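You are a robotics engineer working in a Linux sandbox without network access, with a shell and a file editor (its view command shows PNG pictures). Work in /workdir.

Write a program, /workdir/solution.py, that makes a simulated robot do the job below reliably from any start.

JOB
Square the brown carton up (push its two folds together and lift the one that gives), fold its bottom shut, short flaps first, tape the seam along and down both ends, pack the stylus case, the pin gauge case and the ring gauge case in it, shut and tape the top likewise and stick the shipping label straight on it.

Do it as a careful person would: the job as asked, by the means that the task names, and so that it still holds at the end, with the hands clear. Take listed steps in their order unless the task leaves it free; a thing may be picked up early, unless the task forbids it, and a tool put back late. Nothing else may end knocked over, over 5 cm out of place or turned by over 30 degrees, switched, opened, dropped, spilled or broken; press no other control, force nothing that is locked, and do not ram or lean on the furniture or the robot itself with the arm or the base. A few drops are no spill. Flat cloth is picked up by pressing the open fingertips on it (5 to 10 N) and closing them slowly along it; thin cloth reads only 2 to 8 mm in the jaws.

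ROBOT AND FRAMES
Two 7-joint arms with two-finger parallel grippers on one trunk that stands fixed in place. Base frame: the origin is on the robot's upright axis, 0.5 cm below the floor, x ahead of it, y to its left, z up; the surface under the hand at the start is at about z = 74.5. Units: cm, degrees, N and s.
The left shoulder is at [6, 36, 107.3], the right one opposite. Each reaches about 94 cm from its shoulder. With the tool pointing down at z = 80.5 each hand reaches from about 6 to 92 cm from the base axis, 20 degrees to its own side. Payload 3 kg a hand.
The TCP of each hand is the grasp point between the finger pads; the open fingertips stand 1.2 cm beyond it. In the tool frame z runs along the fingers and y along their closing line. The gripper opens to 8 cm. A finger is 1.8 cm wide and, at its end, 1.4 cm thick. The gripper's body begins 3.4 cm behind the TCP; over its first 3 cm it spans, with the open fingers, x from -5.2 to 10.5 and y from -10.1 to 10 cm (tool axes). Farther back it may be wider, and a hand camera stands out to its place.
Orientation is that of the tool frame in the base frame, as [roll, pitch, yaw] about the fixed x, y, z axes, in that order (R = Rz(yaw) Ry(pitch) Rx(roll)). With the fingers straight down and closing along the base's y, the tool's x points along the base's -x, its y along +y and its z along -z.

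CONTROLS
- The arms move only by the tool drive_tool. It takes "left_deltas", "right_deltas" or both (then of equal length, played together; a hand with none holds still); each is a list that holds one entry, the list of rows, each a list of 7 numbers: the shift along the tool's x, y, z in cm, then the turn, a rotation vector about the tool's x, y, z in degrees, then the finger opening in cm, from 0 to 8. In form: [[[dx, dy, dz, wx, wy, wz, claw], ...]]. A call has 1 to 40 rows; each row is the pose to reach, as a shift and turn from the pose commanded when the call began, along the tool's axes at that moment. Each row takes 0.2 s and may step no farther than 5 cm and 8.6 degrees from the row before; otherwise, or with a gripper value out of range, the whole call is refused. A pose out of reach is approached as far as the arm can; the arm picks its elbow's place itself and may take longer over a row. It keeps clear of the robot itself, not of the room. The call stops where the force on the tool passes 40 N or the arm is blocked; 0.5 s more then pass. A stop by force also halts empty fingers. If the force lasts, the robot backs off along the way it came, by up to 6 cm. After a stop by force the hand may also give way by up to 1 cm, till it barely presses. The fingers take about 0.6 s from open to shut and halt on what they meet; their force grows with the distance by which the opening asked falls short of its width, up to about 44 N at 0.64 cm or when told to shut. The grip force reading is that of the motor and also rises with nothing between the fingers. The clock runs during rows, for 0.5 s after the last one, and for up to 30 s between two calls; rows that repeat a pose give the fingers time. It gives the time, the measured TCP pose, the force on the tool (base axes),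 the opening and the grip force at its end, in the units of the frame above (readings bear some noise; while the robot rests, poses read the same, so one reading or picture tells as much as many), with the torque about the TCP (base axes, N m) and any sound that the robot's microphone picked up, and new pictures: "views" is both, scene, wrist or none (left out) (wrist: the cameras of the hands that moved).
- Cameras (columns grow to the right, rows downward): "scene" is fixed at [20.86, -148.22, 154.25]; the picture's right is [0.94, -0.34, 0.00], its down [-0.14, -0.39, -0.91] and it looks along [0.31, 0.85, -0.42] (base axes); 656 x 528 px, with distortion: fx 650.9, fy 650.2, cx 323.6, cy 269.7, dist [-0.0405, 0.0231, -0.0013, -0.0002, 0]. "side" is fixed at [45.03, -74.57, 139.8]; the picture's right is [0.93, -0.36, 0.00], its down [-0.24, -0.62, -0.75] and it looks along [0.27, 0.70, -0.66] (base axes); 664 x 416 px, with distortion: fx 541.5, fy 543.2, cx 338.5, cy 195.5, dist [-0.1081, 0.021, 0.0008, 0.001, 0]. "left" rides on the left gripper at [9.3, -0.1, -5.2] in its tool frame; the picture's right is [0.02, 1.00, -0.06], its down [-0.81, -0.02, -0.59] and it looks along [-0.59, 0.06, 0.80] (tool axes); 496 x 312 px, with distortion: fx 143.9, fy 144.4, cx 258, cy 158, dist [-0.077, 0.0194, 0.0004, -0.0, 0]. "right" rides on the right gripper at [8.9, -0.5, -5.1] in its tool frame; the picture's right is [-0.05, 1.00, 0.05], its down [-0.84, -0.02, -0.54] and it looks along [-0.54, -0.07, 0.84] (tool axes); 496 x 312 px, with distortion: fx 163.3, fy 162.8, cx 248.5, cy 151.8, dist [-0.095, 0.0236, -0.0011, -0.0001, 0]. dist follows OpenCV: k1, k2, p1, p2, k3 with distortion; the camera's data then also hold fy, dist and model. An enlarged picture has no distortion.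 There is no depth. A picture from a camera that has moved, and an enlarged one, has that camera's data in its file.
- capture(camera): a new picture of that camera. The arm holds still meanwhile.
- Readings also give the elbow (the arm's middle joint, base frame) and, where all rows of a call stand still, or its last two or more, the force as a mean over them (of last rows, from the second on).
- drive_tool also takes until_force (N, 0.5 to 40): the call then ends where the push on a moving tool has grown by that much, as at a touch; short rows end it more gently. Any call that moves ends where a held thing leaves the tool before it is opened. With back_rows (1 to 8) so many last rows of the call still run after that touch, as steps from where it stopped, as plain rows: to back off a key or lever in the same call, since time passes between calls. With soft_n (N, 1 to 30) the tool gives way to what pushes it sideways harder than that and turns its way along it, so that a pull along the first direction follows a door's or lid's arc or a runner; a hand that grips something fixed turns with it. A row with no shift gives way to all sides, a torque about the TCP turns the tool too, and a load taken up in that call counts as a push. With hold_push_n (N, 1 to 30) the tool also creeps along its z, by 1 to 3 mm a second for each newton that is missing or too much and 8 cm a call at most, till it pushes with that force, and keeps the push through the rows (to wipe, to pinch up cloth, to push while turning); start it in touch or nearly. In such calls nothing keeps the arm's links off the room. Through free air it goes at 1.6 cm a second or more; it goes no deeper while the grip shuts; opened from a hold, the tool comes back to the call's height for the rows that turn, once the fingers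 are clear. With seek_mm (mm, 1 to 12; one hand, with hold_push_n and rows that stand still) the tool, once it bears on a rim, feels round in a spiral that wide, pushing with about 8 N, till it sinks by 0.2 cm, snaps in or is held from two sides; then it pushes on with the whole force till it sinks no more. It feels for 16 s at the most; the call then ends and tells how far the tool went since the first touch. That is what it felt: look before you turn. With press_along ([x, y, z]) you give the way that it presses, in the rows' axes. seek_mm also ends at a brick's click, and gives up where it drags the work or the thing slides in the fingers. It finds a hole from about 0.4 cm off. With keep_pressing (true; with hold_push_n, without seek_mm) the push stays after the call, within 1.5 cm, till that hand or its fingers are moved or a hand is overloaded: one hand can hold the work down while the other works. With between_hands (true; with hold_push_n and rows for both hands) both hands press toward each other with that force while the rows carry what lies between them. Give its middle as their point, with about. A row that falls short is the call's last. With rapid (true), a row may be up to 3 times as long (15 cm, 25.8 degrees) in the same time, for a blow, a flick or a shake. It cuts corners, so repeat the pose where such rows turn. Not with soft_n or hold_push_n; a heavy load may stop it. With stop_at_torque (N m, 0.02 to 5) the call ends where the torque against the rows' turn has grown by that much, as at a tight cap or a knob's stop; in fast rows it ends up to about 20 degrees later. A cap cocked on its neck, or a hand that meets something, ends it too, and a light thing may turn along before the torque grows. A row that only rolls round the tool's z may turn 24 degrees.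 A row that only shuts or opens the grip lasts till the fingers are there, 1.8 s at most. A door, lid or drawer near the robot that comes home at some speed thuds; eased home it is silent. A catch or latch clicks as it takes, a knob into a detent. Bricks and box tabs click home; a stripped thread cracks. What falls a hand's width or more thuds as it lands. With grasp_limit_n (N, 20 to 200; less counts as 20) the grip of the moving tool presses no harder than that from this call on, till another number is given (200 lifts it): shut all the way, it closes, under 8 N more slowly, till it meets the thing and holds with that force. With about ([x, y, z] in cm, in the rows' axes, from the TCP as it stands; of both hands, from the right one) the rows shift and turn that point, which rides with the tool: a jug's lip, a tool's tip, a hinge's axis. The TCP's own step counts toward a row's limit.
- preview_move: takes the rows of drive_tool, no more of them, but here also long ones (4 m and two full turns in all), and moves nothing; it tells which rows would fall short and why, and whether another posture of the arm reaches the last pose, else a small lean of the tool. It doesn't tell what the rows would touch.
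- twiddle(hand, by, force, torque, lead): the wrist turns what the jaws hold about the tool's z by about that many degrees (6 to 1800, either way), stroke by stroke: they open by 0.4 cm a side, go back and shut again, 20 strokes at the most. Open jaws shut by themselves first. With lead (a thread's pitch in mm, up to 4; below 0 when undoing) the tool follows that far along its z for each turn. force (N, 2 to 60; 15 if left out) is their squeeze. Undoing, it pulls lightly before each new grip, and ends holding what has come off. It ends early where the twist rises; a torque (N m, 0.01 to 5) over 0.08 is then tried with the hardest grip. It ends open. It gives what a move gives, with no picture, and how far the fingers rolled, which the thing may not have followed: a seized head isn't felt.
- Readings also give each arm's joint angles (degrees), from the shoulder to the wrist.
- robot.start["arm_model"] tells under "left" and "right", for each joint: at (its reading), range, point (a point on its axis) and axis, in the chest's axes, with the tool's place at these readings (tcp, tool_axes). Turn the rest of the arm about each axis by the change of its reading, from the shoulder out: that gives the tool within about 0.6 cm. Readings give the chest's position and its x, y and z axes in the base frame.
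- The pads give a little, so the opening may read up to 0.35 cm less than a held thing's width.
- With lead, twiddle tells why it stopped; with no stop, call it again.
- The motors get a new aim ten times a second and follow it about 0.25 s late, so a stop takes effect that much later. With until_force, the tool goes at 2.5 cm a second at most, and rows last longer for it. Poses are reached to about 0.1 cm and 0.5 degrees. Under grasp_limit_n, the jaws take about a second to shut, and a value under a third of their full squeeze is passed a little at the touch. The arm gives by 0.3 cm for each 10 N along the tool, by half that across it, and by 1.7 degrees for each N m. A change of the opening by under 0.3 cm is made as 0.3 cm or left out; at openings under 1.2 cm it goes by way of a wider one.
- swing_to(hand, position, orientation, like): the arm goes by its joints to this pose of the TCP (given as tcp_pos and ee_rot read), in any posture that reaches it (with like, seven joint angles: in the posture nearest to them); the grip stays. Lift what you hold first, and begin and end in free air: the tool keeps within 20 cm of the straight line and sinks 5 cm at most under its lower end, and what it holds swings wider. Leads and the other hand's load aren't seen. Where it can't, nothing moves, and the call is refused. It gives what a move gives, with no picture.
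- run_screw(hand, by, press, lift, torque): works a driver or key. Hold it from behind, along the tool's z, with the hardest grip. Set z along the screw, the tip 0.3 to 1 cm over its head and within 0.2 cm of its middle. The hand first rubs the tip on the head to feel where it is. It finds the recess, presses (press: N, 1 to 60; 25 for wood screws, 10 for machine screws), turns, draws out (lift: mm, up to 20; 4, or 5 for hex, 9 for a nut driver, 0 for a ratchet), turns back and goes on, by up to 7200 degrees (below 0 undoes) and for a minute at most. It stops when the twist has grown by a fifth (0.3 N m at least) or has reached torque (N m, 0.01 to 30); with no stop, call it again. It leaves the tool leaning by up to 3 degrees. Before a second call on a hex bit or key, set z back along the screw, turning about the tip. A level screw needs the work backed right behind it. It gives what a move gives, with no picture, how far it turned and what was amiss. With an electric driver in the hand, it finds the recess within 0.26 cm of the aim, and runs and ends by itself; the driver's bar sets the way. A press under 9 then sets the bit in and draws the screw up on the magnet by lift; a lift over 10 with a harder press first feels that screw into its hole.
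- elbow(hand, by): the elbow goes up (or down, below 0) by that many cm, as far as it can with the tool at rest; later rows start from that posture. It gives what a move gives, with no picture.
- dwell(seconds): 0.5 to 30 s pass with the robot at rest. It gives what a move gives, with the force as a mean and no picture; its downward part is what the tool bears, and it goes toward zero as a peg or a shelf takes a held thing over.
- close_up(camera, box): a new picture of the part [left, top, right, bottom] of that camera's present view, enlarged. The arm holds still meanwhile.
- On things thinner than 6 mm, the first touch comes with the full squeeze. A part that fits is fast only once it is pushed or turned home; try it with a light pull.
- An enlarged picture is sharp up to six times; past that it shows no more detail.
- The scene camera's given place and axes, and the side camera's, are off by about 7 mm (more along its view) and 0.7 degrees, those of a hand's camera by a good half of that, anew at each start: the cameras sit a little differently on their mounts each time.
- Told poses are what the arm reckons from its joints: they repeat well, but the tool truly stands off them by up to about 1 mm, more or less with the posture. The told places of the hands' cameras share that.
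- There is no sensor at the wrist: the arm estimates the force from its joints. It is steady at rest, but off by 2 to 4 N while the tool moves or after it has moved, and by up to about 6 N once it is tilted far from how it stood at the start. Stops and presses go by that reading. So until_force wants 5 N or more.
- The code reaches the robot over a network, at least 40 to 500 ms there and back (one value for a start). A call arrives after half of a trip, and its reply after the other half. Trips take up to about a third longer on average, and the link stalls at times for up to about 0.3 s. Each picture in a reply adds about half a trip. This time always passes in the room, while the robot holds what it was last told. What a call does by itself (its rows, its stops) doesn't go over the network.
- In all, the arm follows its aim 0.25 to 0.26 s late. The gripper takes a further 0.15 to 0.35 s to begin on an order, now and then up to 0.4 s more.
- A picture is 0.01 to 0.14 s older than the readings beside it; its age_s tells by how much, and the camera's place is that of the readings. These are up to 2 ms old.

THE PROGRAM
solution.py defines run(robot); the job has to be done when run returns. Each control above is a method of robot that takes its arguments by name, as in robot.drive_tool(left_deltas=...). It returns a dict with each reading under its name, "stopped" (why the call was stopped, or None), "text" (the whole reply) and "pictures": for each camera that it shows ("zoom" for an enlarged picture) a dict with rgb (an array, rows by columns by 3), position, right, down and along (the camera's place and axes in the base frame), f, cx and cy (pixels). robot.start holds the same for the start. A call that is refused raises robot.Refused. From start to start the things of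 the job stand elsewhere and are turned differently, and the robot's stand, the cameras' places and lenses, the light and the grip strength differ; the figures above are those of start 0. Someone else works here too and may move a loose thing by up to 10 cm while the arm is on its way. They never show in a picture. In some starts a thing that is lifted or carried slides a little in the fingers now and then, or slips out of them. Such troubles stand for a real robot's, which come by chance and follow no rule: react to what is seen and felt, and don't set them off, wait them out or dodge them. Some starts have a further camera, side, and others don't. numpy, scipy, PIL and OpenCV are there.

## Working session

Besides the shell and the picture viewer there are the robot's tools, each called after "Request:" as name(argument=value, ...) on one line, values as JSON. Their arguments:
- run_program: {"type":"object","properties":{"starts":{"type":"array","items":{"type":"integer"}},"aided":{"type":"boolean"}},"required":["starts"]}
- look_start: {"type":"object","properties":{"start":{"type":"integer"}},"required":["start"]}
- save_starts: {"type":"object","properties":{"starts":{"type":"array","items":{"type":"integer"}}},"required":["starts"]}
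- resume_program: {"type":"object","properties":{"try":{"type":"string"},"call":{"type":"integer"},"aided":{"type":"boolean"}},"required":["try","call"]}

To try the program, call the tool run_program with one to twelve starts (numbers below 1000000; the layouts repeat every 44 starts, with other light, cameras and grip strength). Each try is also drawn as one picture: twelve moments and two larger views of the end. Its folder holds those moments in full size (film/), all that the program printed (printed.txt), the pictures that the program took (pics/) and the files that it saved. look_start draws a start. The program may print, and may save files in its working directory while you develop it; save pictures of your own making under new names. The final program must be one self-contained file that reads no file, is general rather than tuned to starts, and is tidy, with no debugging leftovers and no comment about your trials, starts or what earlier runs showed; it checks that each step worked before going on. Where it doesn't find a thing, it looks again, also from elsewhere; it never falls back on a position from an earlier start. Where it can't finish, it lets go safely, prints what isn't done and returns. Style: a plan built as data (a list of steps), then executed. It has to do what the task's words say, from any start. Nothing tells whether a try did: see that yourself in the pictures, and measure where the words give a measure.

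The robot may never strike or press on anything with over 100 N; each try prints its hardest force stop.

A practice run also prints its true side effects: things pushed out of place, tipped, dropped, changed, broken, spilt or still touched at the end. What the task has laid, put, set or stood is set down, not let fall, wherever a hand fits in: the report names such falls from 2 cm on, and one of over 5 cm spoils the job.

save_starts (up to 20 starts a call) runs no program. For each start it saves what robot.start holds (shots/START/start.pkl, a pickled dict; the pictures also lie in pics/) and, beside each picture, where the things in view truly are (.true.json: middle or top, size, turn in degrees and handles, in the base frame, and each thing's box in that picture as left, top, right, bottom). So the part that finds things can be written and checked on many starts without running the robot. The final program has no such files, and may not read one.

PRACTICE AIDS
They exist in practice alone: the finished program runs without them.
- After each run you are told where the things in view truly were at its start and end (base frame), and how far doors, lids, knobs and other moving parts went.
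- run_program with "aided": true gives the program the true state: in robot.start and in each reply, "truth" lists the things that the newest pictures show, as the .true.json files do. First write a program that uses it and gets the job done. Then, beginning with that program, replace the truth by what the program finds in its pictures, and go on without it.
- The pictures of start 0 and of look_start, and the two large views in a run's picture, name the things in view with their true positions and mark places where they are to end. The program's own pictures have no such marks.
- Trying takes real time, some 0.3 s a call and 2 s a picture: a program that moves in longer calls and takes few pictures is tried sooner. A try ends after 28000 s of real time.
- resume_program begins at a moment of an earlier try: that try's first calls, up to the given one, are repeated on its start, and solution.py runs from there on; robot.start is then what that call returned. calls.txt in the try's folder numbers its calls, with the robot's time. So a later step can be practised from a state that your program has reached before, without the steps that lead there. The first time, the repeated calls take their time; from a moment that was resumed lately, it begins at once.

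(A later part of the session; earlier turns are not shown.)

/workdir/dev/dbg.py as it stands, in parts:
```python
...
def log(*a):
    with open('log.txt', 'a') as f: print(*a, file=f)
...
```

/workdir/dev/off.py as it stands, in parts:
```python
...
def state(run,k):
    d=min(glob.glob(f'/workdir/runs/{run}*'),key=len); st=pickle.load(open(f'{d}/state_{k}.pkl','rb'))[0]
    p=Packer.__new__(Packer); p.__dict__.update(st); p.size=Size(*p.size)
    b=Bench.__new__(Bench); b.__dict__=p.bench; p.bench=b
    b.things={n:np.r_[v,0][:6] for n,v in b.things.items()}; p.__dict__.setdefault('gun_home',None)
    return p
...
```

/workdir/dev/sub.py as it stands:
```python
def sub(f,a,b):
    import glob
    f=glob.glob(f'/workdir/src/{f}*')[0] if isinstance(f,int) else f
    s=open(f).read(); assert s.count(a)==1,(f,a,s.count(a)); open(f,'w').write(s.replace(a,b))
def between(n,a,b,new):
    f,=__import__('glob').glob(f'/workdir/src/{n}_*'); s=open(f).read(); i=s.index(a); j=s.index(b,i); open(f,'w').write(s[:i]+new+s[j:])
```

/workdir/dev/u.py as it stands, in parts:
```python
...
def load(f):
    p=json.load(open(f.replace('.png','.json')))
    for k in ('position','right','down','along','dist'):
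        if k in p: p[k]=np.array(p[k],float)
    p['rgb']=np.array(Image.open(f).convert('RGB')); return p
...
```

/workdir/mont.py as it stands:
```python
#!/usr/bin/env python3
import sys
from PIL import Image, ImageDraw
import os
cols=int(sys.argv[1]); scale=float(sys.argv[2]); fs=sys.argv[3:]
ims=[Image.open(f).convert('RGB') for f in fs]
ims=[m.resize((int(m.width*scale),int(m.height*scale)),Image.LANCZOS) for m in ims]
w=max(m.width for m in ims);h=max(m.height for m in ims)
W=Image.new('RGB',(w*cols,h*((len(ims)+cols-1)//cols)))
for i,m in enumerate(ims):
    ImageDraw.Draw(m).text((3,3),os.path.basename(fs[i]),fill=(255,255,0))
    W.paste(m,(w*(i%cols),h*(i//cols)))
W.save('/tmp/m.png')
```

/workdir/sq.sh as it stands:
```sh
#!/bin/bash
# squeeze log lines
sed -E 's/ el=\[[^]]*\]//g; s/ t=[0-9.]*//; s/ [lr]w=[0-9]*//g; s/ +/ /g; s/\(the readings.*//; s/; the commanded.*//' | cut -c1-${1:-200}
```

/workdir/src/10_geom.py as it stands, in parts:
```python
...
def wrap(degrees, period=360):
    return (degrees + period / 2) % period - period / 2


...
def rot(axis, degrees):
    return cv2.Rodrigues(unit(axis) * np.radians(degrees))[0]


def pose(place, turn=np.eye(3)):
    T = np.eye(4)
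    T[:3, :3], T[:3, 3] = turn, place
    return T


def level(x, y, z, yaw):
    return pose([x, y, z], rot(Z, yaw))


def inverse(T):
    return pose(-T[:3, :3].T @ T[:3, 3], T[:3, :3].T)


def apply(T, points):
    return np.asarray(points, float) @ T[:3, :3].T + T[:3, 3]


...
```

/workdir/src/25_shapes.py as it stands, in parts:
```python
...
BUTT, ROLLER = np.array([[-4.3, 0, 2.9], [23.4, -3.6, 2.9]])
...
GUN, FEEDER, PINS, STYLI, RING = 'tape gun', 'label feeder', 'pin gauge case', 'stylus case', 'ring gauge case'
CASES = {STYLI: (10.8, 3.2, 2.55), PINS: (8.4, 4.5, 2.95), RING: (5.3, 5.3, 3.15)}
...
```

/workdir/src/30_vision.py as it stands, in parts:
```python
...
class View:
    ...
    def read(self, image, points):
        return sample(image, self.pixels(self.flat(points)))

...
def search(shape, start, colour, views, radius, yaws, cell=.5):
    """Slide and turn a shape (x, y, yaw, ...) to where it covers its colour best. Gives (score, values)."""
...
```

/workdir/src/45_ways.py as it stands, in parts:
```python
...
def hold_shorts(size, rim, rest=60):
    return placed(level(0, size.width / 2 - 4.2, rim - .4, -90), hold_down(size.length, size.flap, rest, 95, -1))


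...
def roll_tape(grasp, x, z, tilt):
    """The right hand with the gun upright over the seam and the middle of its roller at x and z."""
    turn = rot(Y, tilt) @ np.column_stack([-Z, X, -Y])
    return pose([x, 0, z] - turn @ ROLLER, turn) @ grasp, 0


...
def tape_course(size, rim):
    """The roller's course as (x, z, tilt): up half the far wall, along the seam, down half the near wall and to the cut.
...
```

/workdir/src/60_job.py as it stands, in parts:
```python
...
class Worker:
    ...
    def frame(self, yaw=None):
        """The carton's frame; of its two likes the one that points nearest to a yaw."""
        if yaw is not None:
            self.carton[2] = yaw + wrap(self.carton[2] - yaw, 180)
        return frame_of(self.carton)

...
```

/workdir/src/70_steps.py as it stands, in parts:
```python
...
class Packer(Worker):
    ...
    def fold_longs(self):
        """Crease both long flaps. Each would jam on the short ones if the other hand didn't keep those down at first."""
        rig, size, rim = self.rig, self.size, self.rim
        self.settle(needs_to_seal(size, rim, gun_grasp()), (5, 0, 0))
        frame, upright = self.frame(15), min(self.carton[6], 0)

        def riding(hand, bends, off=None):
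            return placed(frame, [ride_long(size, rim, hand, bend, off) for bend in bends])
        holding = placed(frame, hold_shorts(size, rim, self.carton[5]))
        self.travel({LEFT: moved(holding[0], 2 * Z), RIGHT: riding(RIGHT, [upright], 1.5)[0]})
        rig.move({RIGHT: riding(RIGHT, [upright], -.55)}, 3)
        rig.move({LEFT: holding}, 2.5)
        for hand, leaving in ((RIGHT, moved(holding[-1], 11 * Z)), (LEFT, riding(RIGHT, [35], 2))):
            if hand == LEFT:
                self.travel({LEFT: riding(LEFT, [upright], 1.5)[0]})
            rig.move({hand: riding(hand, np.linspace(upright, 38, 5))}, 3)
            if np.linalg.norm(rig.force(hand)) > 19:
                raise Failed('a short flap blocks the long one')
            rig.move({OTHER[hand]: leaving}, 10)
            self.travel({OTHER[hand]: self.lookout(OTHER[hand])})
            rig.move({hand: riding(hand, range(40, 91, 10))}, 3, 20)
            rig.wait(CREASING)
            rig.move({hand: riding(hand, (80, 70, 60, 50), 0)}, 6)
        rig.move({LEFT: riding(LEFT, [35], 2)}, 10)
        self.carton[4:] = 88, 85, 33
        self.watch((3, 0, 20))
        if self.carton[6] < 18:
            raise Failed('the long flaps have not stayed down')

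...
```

```bash
cd /workdir && cat > /tmp/a.py <<'E'
exec(open('/workdir/dev/off.py').read())
import re,os
out=[]
for d in sorted(glob.glob('runs/11[6-9]_*')+glob.glob('runs/12*_*')):
    if not os.path.exists(d+'/state_6.pkl'): continue
    size=pickle.load(open(d+'/state_6.pkl','rb'))[0]['size']
    L=open(d+'/log.txt').read().splitlines()
    res=[]
    for i,l in enumerate(L):
        if l.startswith('== 6 ') or l.startswith('== 16 '):
            seq=[]
            for m in L[i+1:]:
                if m.startswith('=='): break
                seq.append(m)
            # first r-only move after an l-only with g<7.9
            for a,b in zip(seq,seq[1:]):
                if ' l:' in a and ' r:' not in a and ' r:' in b and ' l:' not in b and 'g=8.0' in b and 'g=8.0' not in a and 'g=0.' not in a and 'g=4.0' not in a:
                    res.append(l[:5]+re.search(r'F=\[[^]]*\]',b).group()); break
    out.append((size[1],d[5:],np.array(size),res[:3]))
for o in sorted(out,key=lambda o:o[0]): print(*o[1:])
E
python3 /tmp/a.py | ./sq.sh 200
```

```text
121_start36 [17.58 12.68 10.33] ['== 6 F=[ 1 -11 15]', '== 6 F=[ 2 -17 9]', '== 6 F=[ 1 -17 10]']
120_start15 [18.68 12.68 9.17] ['== 6 F=[-1 -6 16]']
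120_start22 [18.18 12.88 9.16] ['== 6 F=[-1 -2 7]', '== 16F=[-3 -5 14]']
121_start31 [17.53 12.93 8.83] ['== 6 F=[ 3 -5 12]']
117_start6 [18.04 12.94 9.4 ] ['== 6 F=[-2 -7 11]', '== 16F=[-1 -8 10]']
117_start1 [19.44 13.14 9.03] ['== 16F=[ 1 -3 9]']
121_start28 [18.88 13.78 8.89] ['== 6 F=[-1 -4 10]']
117_start4 [20.04 14.04 9.22] ['== 6 F=[ 0 -4 4]']
117_start12 [20.75 14.05 9.96] ['== 6 F=[-2 -4 8]', '== 16F=[ 0 -6 9]']
117_start11 [18.17 14.07 9.28] ['== 6 F=[-0 -1 8]', '== 16F=[-0 -3 7]']
121_start30 [20.8 14.1 9.8] ['== 6 F=[4 0 6]']
121_start29 [18.07 14.17 10.26] ['== 6 F=[ 4 -2 4]']
121_start27 [17.92 14.22 9.11] ['== 6 F=[ 4 -1 8]']
117_start10 [17.54 14.24 9.89] ['== 16F=[-1 -2 7]', '== 16F=[-2 -4 6]']
117_start3 [19.35 14.25 9.62] ['== 6 F=[-1 -1 7]']
117_start5 [18.78 14.58 10.26] ['== 6 F=[ 1 -2 6]', '== 16F=[-0 0 5]']
120_start19 [17.87 14.77 9.43] ['== 6 F=[ 7 -4 6]']
120_start18 [19.92 14.82 10.59] ['== 6 F=[ 2 -2 11]']
121_start34 [18.5 15. 10.25] ['== 6 F=[ 1 -2 6]']
120_start13 [17.6 15. 10.59] ['== 6 F=[-0 -1 2]', '== 16F=[-2 2 5]']
121_start32 [19.02 15.02 8.77] ['== 6 F=[ 0 -3 3]']
120_start24 [18.73 15.03 9.52] ['== 6 F=[ 1 -5 0]', '== 16F=[ 0 -1 0]']
117_start9 [21.14 15.04 10.3 ] ['== 6 F=[ 3 -8 8]', '== 16F=[ 0 -7 4]']
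120_start16 [19.48 15.08 9.46] ['== 6 F=[1 1 4]', '== 16F=[2 2 4]']
120_start17 [19.61 15.11 9.26] ['== 6 F=[3 1 5]']
117_start8 [17.29 15.39 8.84] ['== 6 F=[ 2 -1 5]', '== 16F=[1 3 6]']
120_start20 [19.51 15.41 10.29] ['== 6 F=[ 3 -0 9]']
121_start33 [18.22 15.52 9.69] ['== 6 F=[ 1 -1 4]']
120_start14 [17.32 15.52 9.26] ['== 6 F=[-4 -2 6]', '== 16F=[-4 1 4]']
121_start35 [18.53 15.53 8.93] ['== 6 F=[-2 -7 6]']
```

```bash
cd /workdir && python3 - <<'E'
exec(open('dev/sub.py').read())
sub(45,"level(0, size.width / 2 - 4.2, rim - .4, -90)","level(0, max(size.width / 2 - 4.2, 2.85), rim - .4, -90)")
sub(70,"np.linspace(upright, 38, 5)","np.linspace(upright, np.interp(size.width, (12.5, 14), (35, 38)), 5)")
E
awk '/== 30/{f=1} f' runs/121_start27/log.txt | grep -v '^   tape gun [0-9]' | ./sq.sh 170 | head -75
```

```text
== 30 drop 1 (call 178)
#179 r:[ 60.8 -52.4 92.3] e=0.10 F=[-1 0 3] g=8.0 
 tape gun found 1.63 56.92 -50.31 331.18 74.70 1.01 0.00 
#182 r:[ 60.9 -52.5 81.3] e=0.06 F=[0 1 1] g=6.0 
#183 r:[ 61.3 -52.8 77.4] e=0.10 F=[1 2 2] g=6.0 
#184 r:[ 61.3 -52.8 77.4] e=0.10 F=[1 2 2] g=2.2 
#185 r:[ 61.3 -52.8 77.4] e=0.10 F=[-1 1 2] g=2.2 
#186 r:[ 61 -52.7 83.3] e=0.09 F=[-0 1 -3] g=2.2 
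#187 r:[ 53.1 -52.6 91.4] e=0.15 F=[ 0 2 -4] g=2.2 
#188 r:[ 65.7 -14.1 119.8] e=0.11 F=[ 3 -0 -2] g=2.2 
#189 r:[ 74.7 -14.1 119.8] e=0.16 F=[2 1 2] g=0.0 heard: thud
!! Failed('dropped on purpose') ['fn:2258']
#193 l:[ 40 24 114.6] e=0.16 F=[-2 -0 -1] g=3.0 r:[ 74.7 -14.1 119.8] e=0.15 F=[2 1 2] g=3.0 
#194 l:[ 39.3 24.4 119.4] e=0.17 F=[-2 1 -2] g=3.0 r:[ 75.7 -16.9 122.2] e=0.17 F=[3 2 2] g=3.0 
#195 l:[ 40.4 23.8 114.6] e=0.14 F=[-2 -0 0] g=0.0 r:[ 40.5 -32.3 114.9] e=0.22 F=[-1 1 2] g=0.0 
 carton 0.79 58.40 -4.21 19.06 74.70 89.06 85.00 49.14 
#198 l:[ 37.9 20.1 118.9] e=0.15 F=[-0 1 -2] g=0.0 r:[ 38.1 -28 119.1] e=0.17 F=[1 1 2] g=0.0 
#201 l:[ 38 20.1 118.8] e=0.19 F=[ 0 -0 -2] g=0.0 r:[ 38.1 -28.1 119.1] e=0.20 F=[-1 2 2] g=0.0 
 tape gun found 0.88 91.02 -5.64 210.03 74.70 1.00 3.00 
== 30 drop 1 (call 213)
#214 r:[ 67.2 -15.4 103.7] e=0.12 F=[-1 1 1] g=8.0 l:[ 40.3 23.8 114.5] e=0.19 F=[-1 -0 -1] g=0.0 
 tape gun found 1.22 91.07 -5.75 209.83 74.70 0.99 3.00 
#217 r:[ 84.4 -17.5 84.2] e=0.26 F=[1 0 1] g=0.0 q=[-154 -84 123 25 57 82 -25] 
#218 r:[ 75.6 -19.4 113.2] e=0.32 F=[1 2 1] g=0.0 q=[-128 -54 102 61 53 97 -38] 
#219 swing right [ 13. 20. 0. 82. -0. 78. -17.]
#220 r:[ 84.6 -17.5 84.5] e=0.07 F=[2 1 2] g=0.0 
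#221 r:[77.7 -5.4 90.5] e=0.12 F=[-1 1 1] g=0.0 
#222 r:[ 65.2 -10.5 103.8] e=0.11 F=[1 1 2] g=8.0 
 tape gun found 1.03 87.83 0.81 551.39 74.70 1.00 3.00 
#228 r:[ 66.3 -10.2 103.8] e=0.05 F=[0 2 1] g=8.0 
 tape gun found 1.00 87.84 0.80 191.29 74.70 1.00 3.00 
#233 r:[ 63.8 -8.4 103.8] e=0.09 F=[ 2 -0 3] g=8.0 
 tape gun found 1.24 87.90 0.82 191.30 74.70 1.00 3.00 
#238 r:[78 -8.2 84.5] e=0.14 F=[1 0 3] g=0.0 
#239 r:[75.2 5.4 90.5] e=0.10 F=[1 0 1] g=0.0 
#240 l:[ 65.6 11.2 103.6] e=0.19 F=[-0 1 -2] g=8.0 r:[ 40.4 -32.2 114.6] e=0.07 F=[0 2 1] g=0.0 
 tape gun found 1.01 85.04 0.41 512.42 74.70 0.98 3.00 
#245 r:[ 66.2 -13.3 103.8] e=0.15 F=[2 1 3] g=8.0 l:[ 40.3 23.8 114.6] e=0.15 F=[-0 -1 -3] g=0.0 
 tape gun found 1.02 84.96 1.70 313.01 74.70 0.96 0.00 
#248 r:[ 66.3 -13.5 103.8] e=0.12 F=[-0 3 2] g=8.0 
 tape gun found 1.12 84.99 1.71 -47.87 74.70 0.95 0.00 
#251 r:[92.7 -6.2 90.2] e=4.52 F=[-1 2 1] g=0.0 l:[ 40.4 26.3 114.6] e=0.15 F=[ 0 -1 -3] g=0.0 right hand out of reach, approached as far as the arm can: row 16 (row 16: 
#252 r:[92.6 -6.2 90.2] e=4.50 F=[0 2 0] g=0.0 right hand out of reach, approached as far as the arm can: row 15 (row 15: the arm is stretched; short by 2.3 cm and 0.0 de
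#253 r:[ 87 -8.3 115.8] e=0.14 F=[1 1 0] g=0.0 
#254 swing right [22. 28. -4. 82. 2. 30. 0.]
#255 r:[92.6 -6.2 90 ] e=4.36 F=[-1 1 1] g=0.0 right hand out of reach, approached as far as the arm can: row 13 (row 13: the arm is stretched; short by 2.3 cm and 0.0 de
!! OutOfReach('a pose is out of reach') ['fn:2247', 'take:1449', 'free_up:1526', 'draw_near:1582']
#258 l:[ 40.4 26.3 114.6] e=0.14 F=[-1 1 -1] g=3.0 r:[92.6 -6.1 90.1] e=0.06 F=[-1 3 0] g=3.0 
#259 l:[ 39.7 26.8 119.5] e=0.14 F=[-0 -0 -3] g=3.0 r:[90.8 -6.7 94.4] e=0.05 F=[0 2 0] g=3.0 
#260 l:[ 40.4 23.8 114.6] e=0.12 F=[-2 0 -2] g=0.0 r:[ 40.5 -32.6 114.5] e=0.42 F=[1 2 2] g=0.0 
 carton 0.70 53.63 2.06 51.82 74.70 88.45 85.00 48.86 
== 30 drop 1 (call 262)
#263 r:[ 66.1 -13.5 103.7] e=0.10 F=[2 2 2] g=8.0 l:[ 38 30.1 114.5] e=0.21 F=[-1 0 -2] g=0.0 
 tape gun found 1.22 85.53 1.14 130.39 74.70 0.95 0.00 
#269 l:[ 66.4 12.8 103.6] e=0.13 F=[-1 0 -1] g=8.0 r:[ 37.9 -26 114.7] e=0.08 F=[0 2 2] g=0.0 
 tape gun found 1.13 84.79 0.54 152.49 74.70 0.96 3.00 
#273 l:[ 64.9 9.9 103.7] e=0.10 F=[-1 1 -2] g=8.0 
 tape gun found 1.31 85.07 0.39 152.20 74.70 0.98 3.00 
#276 l:[71.6 -0.6 84.3] e=0.16 F=[-2 0 -1] g=0.0 r:[ 38 -32.4 114.7] e=0.05 F=[1 1 0] g=0.0 
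#277 l:[78.1 11.9 90.3] e=0.16 F=[-2 0 -1] g=0.0 
#278 l:[ 67 15.2 103.7] e=0.12 F=[-0 1 -1] g=8.0 r:[ 38 -25.9 114.7] e=0.05 F=[ 0 -0 1] g=0.0 
 tape gun -0.03 83.06 -1.88 460.16 74.70 0.98 2.00 
 tape gun -0.04 82.33 -2.34 455.18 74.70 0.98 1.00 
 tape gun found 0.61 82.64 1.99 437.72 74.70 0.95 0.00 
#285 l:[ 37.9 20.1 118.9] e=0.14 F=[-2 1 -2] g=0.0 r:[ 38 -28 119] e=0.06 F=[0 1 1] g=0.0 
#288 l:[ 37.9 20.1 118.9] e=0.13 F=[-2 2 -2] g=0.0 r:[ 38 -28.1 119 ] e=0.07 F=[-1 2 2] g=0.0 
 tape gun found 0.65 82.31 3.36 99.47 74.70 0.97 3.00 
#301 l:[ 66.8 16.1 103.6] e=0.17 F=[-1 1 -3] g=8.0 r:[ 38 -26 114.8] e=0.06 F=[-1 2 2] g=0.0 
 tape gun found 0.78 82.29 1.89 107.19 74.70 0.98 3.00 
#305 l:[ 37.9 20 118.9] e=0.15 F=[-1 0 -1] g=0.0 r:[ 37.9 -28.1 119.1] e=0.12 F=[1 1 1] g=0.0 
#308 l:[ 38 20.1 118.9] e=0.12 F=[-1 1 -2] g=0.0 r:[ 38 -28 119] e=0.05 F=[0 1 1] g=0.0 
 tape gun found 0.72 82.34 2.30 104.47 74.70 0.95 3.00 
#321 l:[ 67.2 14.8 103.6] e=0.16 F=[-0 1 -2] g=8.0 r:[ 38 -25.9 114.7] e=0.02 F=[2 2 1] g=0.0 
 tape gun found 1.01 82.83 2.43 259.06 74.70 0.91 0.00 
#327 r:[ 65.6 -11.9 103.7] e=0.09 F=[ 1 -1 1] g=8.0 l:[ 37.9 30.1 114.6] e=0.15 F=[-0 0 -2] g=0.0 
```

View /workdir/runs/121_start27/film.png

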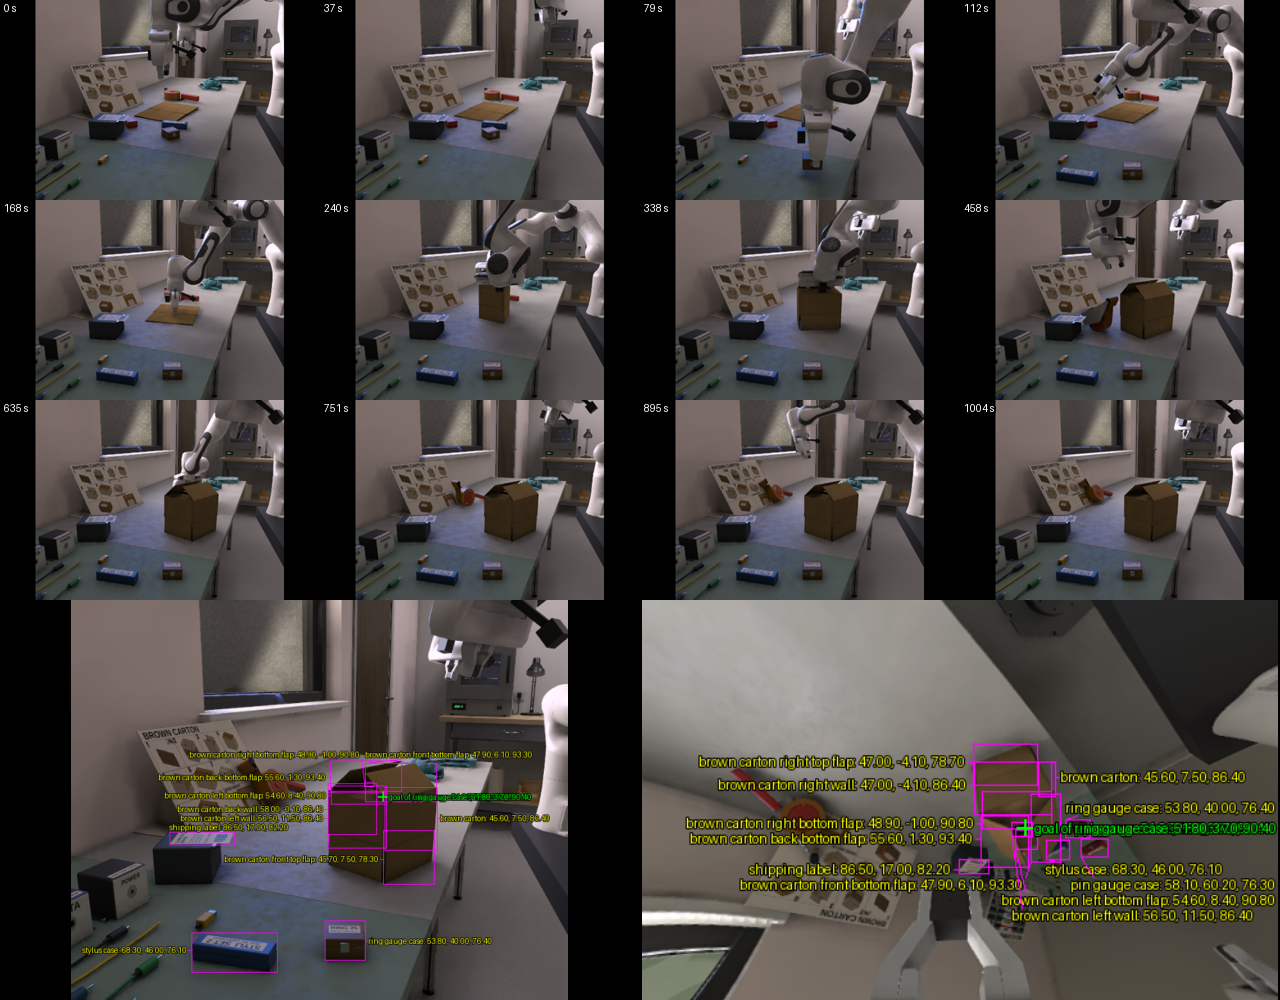

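```bash
cd /workdir && for d in runs/1[0-2][0-9]_*; do [ -f $d/log.txt ] && awk -v d=$d '/^==/{s=$2} /\(right hand\): the held thing left/ && /^ *#/ && prev ~ /g=2\.[0-3]/ {print substr(d,6), "step", s, "|", prev, "|", $0} /^ *#/{prev=$0}' $d/log.txt; done | sed 's/e=[0-9.]* F=\[[^]]*\]//g; s/(right hand): the held thing left the tool//' | ./sq.sh 200; for d in runs/1[0-2][0-9]_*; do grep -c '^== \(7\|17\) ' $d/log.txt 2>/dev/null; done | paste -sd+ | bc
```

```text
112_start21 step 8 | #345 r:[ 73.8 -64.1 104 ] g=2.2 TOUCH | #346 t=769.4 r:[ 49 -71.8 89.5] g=1.1 stopped in row 25 
117_start9 step 17 | #347 r:[ 75.5 -49.1 82.1] g=2.2 | #348 t=843.0 r:[ 67.6 -49.1 90.1] g=1.2 heard: thud | stopped in row 6 
117_start9 step 17 | #381 r:[ 56.4 -47.3 111.3] g=2.2 | #382 t=919.5 r:[ 60.4 -32.8 116.4] g=0.0 heard: thud | stopped in row 25 
117_start9 step 17 | #400 r:[ 65.8 -44.9 90.1] g=2.2 | #401 t=951.6 r:[ 63.4 -30.6 110.6] g=0.0 heard: thud | stopped in row 22 
120_start18 step 7 | #193 r:[ 66.3 -57.1 91.4] g=2.2 | #194 t=397.4 r:[ 64.5 -46 116.2] g=0.0 heard: thud, thud | stopped in row 15 
120_start18 step 7 | #258 r:[ 38.2 -18 114.4] g=2.2 | #259 t=533.1 r:[ 65.1 -27.4 121.9] g=0.0 heard: thud | stopped in row 15 
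120_start22 step 7 | #174 r:[ 50.7 -46.6 90 ] g=2.2 | #175 t=414.6 r:[ 54.5 -38.4 111.4] g=0.0 heard: thud | stopped in row 12 
121_start30 step 31 | #635 r:[ 53.9 -15.8 101.5] g=2.2 TOUCH | #636 t=1486.0 r:[ 56.6 -33.1 95.4] g=0.0 stopped in row 17 bash: bc: command not found
```

```bash
cd /workdir && for d in runs/1[1-2][0-9]_*; do [ -f $d/log.txt ] && awk -v d=$d '/^==/{s=$2} /the held thing left/ && /^ *#/ {a=a " " s ":" $1 ($0 ~ /\(right hand/ ? "r" : "l")} END{print substr(d,6), "last step", s, a}' $d/log.txt; done | grep -v '^11[0-1]' | ./sq.sh 200; grep -n -B3 -A3 '!!' runs/120_start15/log.txt | ./sq.sh 200 | head -30
```

```text
112_start21 last step end 8:#226r 8:#346r
113_start26 last step 16 
114_start26 last step 17 
115_start26 last step 17 
116_start26 last step end 
117_start1 last step end 
117_start10 last step end 
117_start11 last step end 
117_start12 last step end 
117_start3 last step end 9:#204l
117_start4 last step end 
117_start5 last step end 2:#52l
117_start6 last step end 
117_start8 last step end 
117_start9 last step end 17:#348r 17:#382r 17:#401r
118_start13 last step end 
118_start14 last step end 
118_start15 last step end 
118_start9 last step end 
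119_start3 last step 9 9:#206r
120_start13 last step end 
120_start14 last step end 
120_start15 last step end 2:#87l 8:#295r
120_start16 last step end 2:#51l
120_start17 last step end 
120_start18 last step end 7:#194r 7:#259r
120_start19 last step end 
120_start20 last step end 
120_start22 last step end 7:#175r
120_start24 last step end 11:#252l
121_start27 last step end 
121_start28 last step end 
121_start29 last step end 
121_start30 last step end 2:#59l 31:#636r
121_start31 last step end 
121_start32 last step end 
121_start33 last step end 
121_start34 last step end 
121_start35 last step end 2:#82l
121_start36 last step end 
81-#85 l:[66.2 14.2 76 ] e=0.26 F=[-1 -1 2] g=4.2 
82-#86 l:[66.2 14.2 81.9] e=0.27 F=[-1 1 0] g=4.2 
83-#87 l:[62.1 20.8 89.5] e=40.13 F=[-1 -1 -0] g=0.0 heard: thud | stopped in row 7 (left hand): the held thing left the tool
84:!! Failed('stopped in row 7 (left hand): the held thing left the tool
85-#91 l:[62.1 20.8 89.5] e=0.01 F=[-2 -1 -0] g=3.0 r:[ 42.4 -50 113.7] e=0.19 F=[2 0 1] g=3.0 
86-#92 l:[62.2 20.8 94.5] e=0.05 F=[-0 -1 1] g=3.0 r:[ 41.7 -50.5 118.6] e=0.19 F=[-1 0 0] g=3.0 
87-#93 l:[ 42.5 6 113.8] e=0.06 F=[-0 -0 1] g=0.0 r:[ 42.4 -50 113.7] e=0.22 F=[-0 -1 0] g=0.0 
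--
155-#160 r:[ 48.6 -27.8 83.7] e=0.20 F=[-3 -2 3] g=3.5 
156-#161 r:[ 51.6 -26.4 81.4] e=0.17 F=[-3 -1 -1] g=3.5 
157-#162 r:[ 51.6 -26.4 81.4] e=0.18 F=[-2 -1 -0] g=0.0 q=[ 30 17 -20 150 159 44 -121] 
158:!! Failed('the flap is not between the fingers') ['stand_up:1756']
159-#165 l:[ 44.3 12 113.7] e=0.10 F=[-1 -1 1] g=3.0 r:[ 51.6 -26.4 81.4] e=0.18 F=[-2 -1 -1] g=3.0 q=[ 30 17 -20 150 159 44 -121] 
160-#166 l:[ 43.6 12.4 118.6] e=0.11 F=[-1 1 2] g=3.0 r:[ 49.3 -27.5 85.1] e=0.14 F=[-2 -2 -2] g=3.0 
161-#167 l:[ 44.4 11.9 113.7] e=0.10 F=[-2 -1 1] g=0.0 r:[ 44.4 -44.1 113.9] e=0.08 F=[-2 -1 -0] g=0.0 
--
164-#170 r:[ 51.4 -24.8 83.6] e=0.20 F=[-1 -4 1] g=3.5 q=[ 62 18 -45 151 164 42 -113] 
165-#171 r:[ 54.4 -23.4 81.4] e=0.18 F=[-1 -2 -0] g=3.5 q=[ 72 33 -52 145 164 45 -98] 
166-#172 r:[ 54.4 -23.5 81.4] e=0.22 F=[-2 -2 -2] g=0.0 q=[ 72 33 -52 145 164 45 -98] 
167:!! Failed('the flap is not between the fingers') ['stand_up:1756']
168-#175 l:[ 44.4 11.8 113.7] e=0.11 F=[-0 -1 1] g=3.0 r:[ 54.4 -23.5 81.4] e=0.22 F=[-2 -2 -2] g=3.0 q=[ 72 33 -52 145 164 45 -98] 
169-#176 l:[ 43.8 12.4 118.6] e=0.13 F=[ 1 -2 1] g=3.0 r:[ 52.2 -24.4 85.1] e=0.18 F=[-1 -0 -2] g=3.0 q=[ 78 22 -60 150 161 41 -104] 
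170-#177 l:[ 47.9 14.2 113.7] e=0.15 F=[-0 -0 1] g=0.0 r:[ 47.8 -41.7 113.8] e=0.02 F=[-0 -0 -1] g=0.0 
--
172-== 4 stand it bottom up (call 179)
173-#180 r:[ 54.4 -21.9 83.7] e=0.20 F=[-2 -2 -1] g=3.5 q=[-81 -56 112 146 164 45 -68] 
174-#181 r:[ 56 -21.4 82.7] e=1.93 F=[-2 -4 0] g=3.5 q=[-80 -64 113 143 164 47 -60] right hand out of reach, approached as far as the arm can: row 3 (row 3: joint 5 at its end (1 is at the shoulder); 
175:!! OutOfReach('a pose is out of reach') ['stand_up:1754', 'move:225', 'follow:233', 'drive:2125']
176-#184 l:[ 47.9 14.2 113.7] e=0.13 F=[-0 -1 1] g=3.0 r:[ 56 -21.4 82.7] e=0.02 F=[-2 -4 0] g=3.5 q=[-80 -64 113 143 164 47 -60] 
177-#185 l:[ 47.1 14.8 118.6] e=0.06 F=[-0 -2 1] g=3.0 r:[ 53.6 -22.2 86.4] e=0.07 F=[-2 -2 -1] g=3.5 q=[-74 -60 107 149 159 46 -60] 
```

```bash
cd /workdir && cat > gl.sh <<'E'
#!/bin/bash
# gun log: ./gl.sh RUNDIR FROMCALL N
awk -v c="#$2" '$1==c{f=1} f' runs/$1*/log.txt | grep -v '^   tape gun [-0-9]' | grep -v 'g=3.0.*g=3.0' | grep -v 'l:\[ *3[78]\.*[0-9]* *20\.*[0-9]* *11[89]' | sed -E 's/ l:\[[^]]*\] e=[0-9.]* F=\[[^]]*\] g=0.0//; s/e=0\.[0-9]* //g; s/F=\[ *-?[0-5]\.? +-?[0-5]\.? +-?[0-5]\.?\] //g' | ./sq.sh 150 | head -$3
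E
chmod +x gl.sh; ./gl.sh 121_start30 271 50; echo; grep -n '!!' runs/121_start34/log.txt | cut -c1-200 | head; ./mont.py 3 0.62 $(for s in 28 31 32 33 34 35; do ls runs/121_start$s/film/* | tail -1; done)
```

```text
#271 r:[ 61.3 -10 121 ] g=0.0 heard: thud
!! Failed('dropped on purpose') ['fn:2258']
#276 r:[ 38.2 -25.2 113.9] g=0.0 
#277 swing right [ 18. -51. -2. 156. 4. 60. -20.]
 carton 0.80 54.13 2.83 20.67 73.75 89.56 85.00 49.76 
#280 r:[ 38 -28 119] g=0.0 
#283 r:[ 38 -28 119.1] g=0.0 
 tape gun found 0.85 73.83 -1.88 249.65 73.75 0.99 1.00 
== 31 drop 0 (call 295)
#296 r:[ 65.7 -11.7 102.8] g=8.0 
 tape gun found 1.35 74.25 -2.23 246.94 73.75 0.95 1.00 
#299 r:[ 68 -12.2 85 ] g=0.0 
#300 r:[ 68.1 -12.2 83.1] g=0.0 
#301 r:[ 68.1 -12.2 81.1] e=1.18 g=0.0 TOUCH
#302 r:[ 68.1 -12.2 81.1] F=[-2 -0 6] g=0.0 
#303 r:[ 64.7 -33.8 81.1] g=0.0 
#304 r:[ 64.7 -33.8 81.1] F=[-1 4 6] g=0.0 
#305 r:[ 64.6 -34 84.7] g=0.0 
#306 r:[ 64.7 -31.8 102.7] g=8.0 
 tape gun found 1.63 71.14 -23.50 247.06 73.75 0.97 1.00 
#309 r:[ 72.9 -19.5 80.7] g=6.0 
#310 r:[ 72.8 -19.5 76.6] g=6.0 
#311 r:[ 72.9 -19.5 76.6] g=2.2 
#312 r:[ 72.9 -19.5 76.6] g=2.2 
#313 r:[ 67.6 -31.7 105.6] g=2.2 
#314 r:[ 53.7 -15.8 105.6] g=2.2 
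#315 r:[ 53.7 -15.8 102.9] e=2.19 g=2.2 TOUCH
#316 r:[ 58.8 -44.6 76.9] F=[-1 2 9] g=2.2 
#317 r:[ 58.8 -44.6 76.9] g=5.2 
#318 r:[ 58.8 -44.6 82.6] g=5.2 
#319 r:[ 57.2 -35.6 91.3] g=8.0 
 tape gun found 0.00 65.00 -43.47 186.12 73.75 0.99 0.00 
#326 r:[ 38 -28.1 119 ] g=0.0 
#329 r:[ 38 -28.1 119 ] g=0.0 
 tape gun found 0.78 60.79 -48.98 100.90 73.75 0.97 0.00 
#340 r:[ 60 -44.6 91.2] g=8.0 
 tape gun found 1.11 61.59 -48.57 278.46 73.75 0.95 1.00 
#344 r:[ 59.9 -55.9 102.7] g=8.0 
 tape gun found 1.46 61.66 -48.86 277.52 73.75 0.97 1.00 
#347 r:[ 61.1 -44.6 80.6] g=6.0 
#348 r:[ 61.1 -44.6 76.6] g=6.0 
#349 r:[ 61.2 -44.6 76.6] g=2.2 
#350 r:[ 61.2 -44.6 76.6] g=2.2 
#351 r:[ 62.9 -57.8 105.6] g=2.2 
#352 r:[ 53.7 -15.9 105.8] g=2.2 
#353 r:[ 53.7 -15.9 101.8] e=1.10 g=2.2 TOUCH
#354 r:[ 58.6 -43.5 76.8] g=2.2 q=[-140 -43 136 125 55 34 -144] 
#355 r:[ 58.6 -43.5 76.9] g=5.2 q=[-140 -43 136 125 55 35 -144] 
#356 r:[ 58.6 -43.5 82.6] g=5.2 q=[-134 -36 128 128 48 38 -140] 
#357 r:[ 57.2 -35.7 91.2] g=8.0 

204:!! Failed('dropped on purpose') ['fn:2258']
316:!! Failed('dropped on purpose') ['fn:2258']
385:!! Failed('dropped on purpose') ['fn:2258']
423:!! Refusal('swing_to was refused: it found no way there; nothing moved') ['fn:2247', 'take:1449', 'free_up:1524', 'right_gun:1547']
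```

View /tmp/m.png

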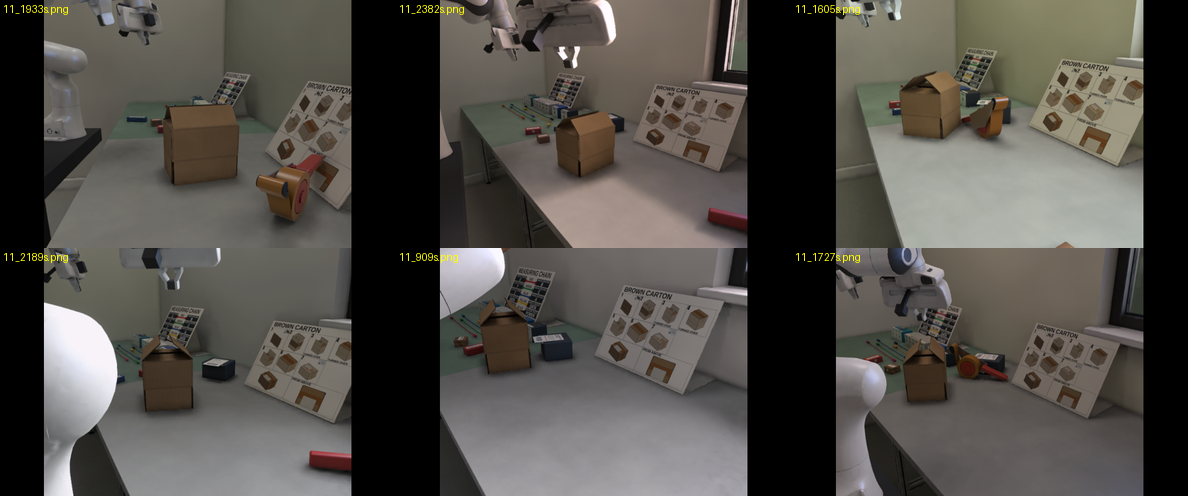

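```bash
cd /workdir && cat > /tmp/a.py <<'E'
exec(open('/workdir/dev/off.py').read())
import os
for d in sorted(glob.glob('runs/11[7]_*')+glob.glob('runs/12*_*')):
    if not os.path.exists(d+'/state_7.pkl'): continue
    p=state(d[5:],7); F=inverse(p.frame(15))
    rel=lambda n:np.r_[apply(F,p.bench.things[n][[0,1,3]])[:2]].round().astype(int)
    lf=apply(F,p.bench.leaflet[0][[0,2]])[:,:2].round().astype(int).ravel()
    print(d[5:],p.carton[:3].round().astype(int),'gun',rel(GUN),int(wrap(p.bench.things[GUN][2]-p.carton[2])),'feed',rel(FEEDER),'cases',*[rel(n) for n in CASES if rel(n)[1]<0],'leaf',lf)
E
python3 /tmp/a.py | ./sq.sh 160; sed -n 1,60p dev/kin.py; cat /tmp/t.py
```

```text
117_start1 [60 -6 13] gun [ 2 -28] 20 feed [28 42] cases leaf [ 32 -19 34 27]
117_start10 [58 -2 14] gun [-21 -48] 33 feed [29 7] cases [-13 -60] leaf [ 2 -58 20 -19]
117_start11 [57 -2 18] gun [-10 -48] 37 feed [31 15] cases leaf [ 15 -43 32 1]
117_start12 [58 2 7] gun [-16 -61] 29 feed [29 3] cases leaf [ 10 -61 29 -21]
117_start3 [61 -8 12] gun [ 3 -34] 46 feed [31 34] cases leaf [ 36 -25 34 22]
117_start4 [ 60 -10 13] gun [ -4 -36] 20 feed [19 37] cases leaf [ 20 -26 28 16]
117_start5 [60 -6 13] gun [-19 -41] 23 feed [35 16] cases leaf [ 12 -39 25 3]
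117_start6 [56 0 20] gun [-20 -61] 4 feed [27 3] cases [-37 -54] leaf [ 8 -50 27 -10]
117_start8 [ 60 -10 13] gun [ 3 -32] -49 feed [33 20] cases leaf [ 28 -30 33 15]
117_start9 [56 0 19] gun [ -2 -50] -29 feed [35 9] cases leaf [ 33 -43 39 3]
120_start13 [ 60 -10 14] gun [ -8 -32] -22 feed [30 27] cases leaf [ 19 -35 34 9]
120_start14 [ 60 -10 15] gun [ 4 -32] 18 feed [29 31] cases leaf [ 31 -23 40 22]
120_start15 [60 -4 13] gun [ 20 -48] -47 feed [32 10] cases leaf [ 31 -42 36 4]
120_start16 [61 -8 13] gun [ 2 -37] -3 feed [32 32] cases leaf [ 31 -20 34 25]
120_start17 [ 61 -10 13] gun [ 0 -51] 18 feed [36 20] cases [ -5 -83] leaf [ 31 -37 38 10]
120_start18 [ 60 -16 6] gun [ 5 -42] 9 feed [19 33] cases leaf [ 24 -29 26 17]
120_start19 [54 2 19] gun [ -7 -39] -39 feed [30 11] cases leaf [ 21 -41 31 4]
120_start20 [ 60 -10 14] gun [ 0 -33] -28 feed [20 37] cases [-24 -69] leaf [ 21 -23 32 21]
120_start22 [ 56 -10 14] gun [-10 -34] -24 feed [25 30] cases leaf [ 17 -34 32 8]
120_start24 [ 58 -10 14] gun [ -7 -40] -12 feed [26 27] cases leaf [ 26 -43 33 8]
121_start36 [57 -4 14] gun [ 17 -51] 17 feed [32 25] cases leaf [ 37 -36 39 11]
import numpy as np
from scipy.spatial.transform import Rotation as Rot
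LO=np.array([-164,-99,-164,6,-164,-33,-209.]); HI=np.array([164,99,164,174,164,179,119.])
SH={'left':np.array([6,36,107.3]),'right':np.array([6,-36,107.3])}
SG={'right':np.ones(7),'left':np.array([-1,1,-1,1,-1,1,-1.])}
HOME=np.array([0,0,0,120,0,60,0.])
OFF=np.array([[0,0,0],[0,0,0],[0,0,31.6],[8.25,0,0],[-8.25,0,38.4],[0,0,0],[-8.8,0,0]],float)
def chain(h,q):
    p=SH[h].copy();R=np.eye(3);P=[];A=[];Rs=[]
    sg=SG[h]
    for i,a in enumerate(np.radians(q)*sg):
        p=p+R@OFF[i];c,s=np.cos(a),np.sin(a)
        R=R@(np.array([[c,0,s],[0,1,0],[-s,0,c]]) if i%2 else np.array([[c,-s,0],[s,c,0],[0,0,1]]))
        P.append(p);A.append(sg[i]*R[:,1 if i%2 else 2]);Rs.append(R)
    T=np.eye(4);T[:3,:3]=R;T[:3,3]=p+20.7*R[:,2]
    return T,np.array(P),np.array(A),Rs
def ik(h,T,q,it=30,pull=0.,home=HOME):
    q=np.array(q,float)
    for k in range(it):
        F,P,A,_=chain(h,q)
        e=np.r_[(T[:3,3]-F[:3,3])/30,Rot.from_matrix(T[:3,:3]@F[:3,:3].T).as_rotvec()]
        J=np.vstack([np.cross(A,F[:3,3]-P).T/30,A.T])
        Ji=J.T@np.linalg.inv(J@J.T+1e-3*np.eye(6))
        d=np.degrees(Ji@e)
        if pull and k<it-6:
            gq=(home-q)*np.array([1,1,1,.3,.5,.3,.1])+2*np.maximum(0,LO+25-q)-2*np.maximum(0,q-HI+25)
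            d+=pull*(np.eye(7)-Ji@J)@gq
        elif np.linalg.norm(e)<1e-3: break
        q=np.clip(q+d*min(1,20/(np.abs(d).max()+1e-9)),LO,HI)
    return q,np.linalg.norm(e)*30
def margin(q): return np.minimum(q-LO,HI-q).min()
def follow(h,Ts,q=HOME,pull=.1,show=True):
    from lib0 import blend,gap
    A=chain(h,q)[0]
    for B in Ts:
        d,a=gap(A,B);n=max(1,int(max(d/5,a/10)));worst=0;m=999
        for k in range(n):
            q,e=ik(h,blend(A,B,(k+1)/n),q,12,pull);worst=max(worst,e);m=min(m,margin(q))
        A=B;P=chain(h,q)[1]
        if show: print(h,'q',q.round(0),'err %.1f margin %.0f'%(worst,m),'elbow',P[3].round(0),'wrist',P[5].round(0))
    return q
exec(open('/workdir/dev/off.py').read())
class R:
    def __init__(s): s.aim={h:pose([50,0,110],down(0)) for h in HANDS}
    def __getattr__(s,n): return lambda *a,**k: print('  ',n,*[x for x in a if isinstance(x,np.ndarray)]) or (pose([0,0,103.]) if n=='tool' else 2 if n=='clasp' else False)
for run,k,v in (('120_start15',8,[84.2,-15.2,-101]),('120_start18',7,[85.4,-38.8,-138]),('120_start18',7,[62,-40,0]),('120_start18',7,[62,-30,-60])):
    p=state(run,k); p.rig=R(); p.held={}; p.gun_home=state(run,7).bench.things[GUN]; p.bench.things[GUN]=np.r_[v,p.bench.z,1,1]
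    p.reach=lambda h,g,o:print('   reach',h,g[:3,3],round(bearing(np.cross(g[:3,1],Z)))); p.sight=lambda *a:0
    for _ in range(3):
        if p.grasps(GUN)[0][0]<11: break
        t=time.time(); print(p.bench.things[GUN],[(round(c,1),h,o) for c,h,_,o in p.far_holds(GUN)]); p.free_up(GUN); print(round(time.time()-t,1),'s')
    print('end',p.bench.things[GUN])
```

```bash
cd /workdir && cp -r src /tmp/src_121 && python3 - <<'E'
exec(open('dev/sub.py').read())
between(45,"def roll_tape(","def tape_course(",'''def roll_tape(grasp, x, z, tilt, y=0, lean=0):
    """The right hand with the gun upright, or leaning toward its plate, and the middle of its roller at x, y and z."""
    turn = rot(X, -lean) @ rot(Y, tilt) @ np.column_stack([-Z, X, -Y])
    return pose([x, y, z] - turn @ ROLLER, turn) @ grasp, 0


def lay_gun(turn, slope):
    """The right hand on the butt of the gun that slopes down to its head; in the frame in which the gun comes to lie."""
    return pose(24.5 * X + rot(Y, slope) @ (BUTT - 24.5 * X), rot(Y, -min(.6 * slope, 36)) @ turn)


''')
E
cat dev/sub.py; sed -n '/^def lay_gun/,/^def steady/p' src/45_ways.py
```

```text
def sub(f,a,b):
    import glob
    f=glob.glob(f'/workdir/src/{f}*')[0] if isinstance(f,int) else f
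    s=open(f).read(); assert s.count(a)==1,(f,a,s.count(a)); open(f,'w').write(s.replace(a,b))
def between(n,a,b,new):
    f,=__import__('glob').glob(f'/workdir/src/{n}_*'); s=open(f).read(); i=s.index(a); j=s.index(b,i); open(f,'w').write(s[:i]+new+s[j:])
def lay_gun(turn, slope):
    """The right hand on the butt of the gun that slopes down to its head; in the frame in which the gun comes to lie."""
    return pose(24.5 * X + rot(Y, slope) @ (BUTT - 24.5 * X), rot(Y, -min(.6 * slope, 36)) @ turn)


def tape_course(size, rim):
    """The roller's course as (x, z, tilt): up half the far wall, along the seam, down half the near wall and to the cut.

    It just clears each face; how far it has to be pressed on is felt."""
    end = size.length / 2 + .4
    far, above, near, low = end + 1.25, rim + 1.5, -end - 2.1, rim - size.height / 2 + .5
    return {'start': [(far + 2, rim + 4, 2), (far + 2, low, 2), (far, low, 2)],
            'up': [(far, low, 2), (far, rim - .2, 2)],
            'onto': [(far - .6, above, -3), (end - 2.6, above, -11)],
            'along': [(.9 - end, above, -11)],
            'round': [(-end - .3, above, -25), (near + .2, rim + .6, -58), (near, rim - .8, -65)],
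            'down': [(near, rim - .8, -65), (near, low, -65)],
            'cut': [(near, low, tilt) for tilt in (-55, -45, -32)],
            'off': [(near - 3, low, -32), (near - 3, rim + 4, -32)]}


def steady(size, rim):
```

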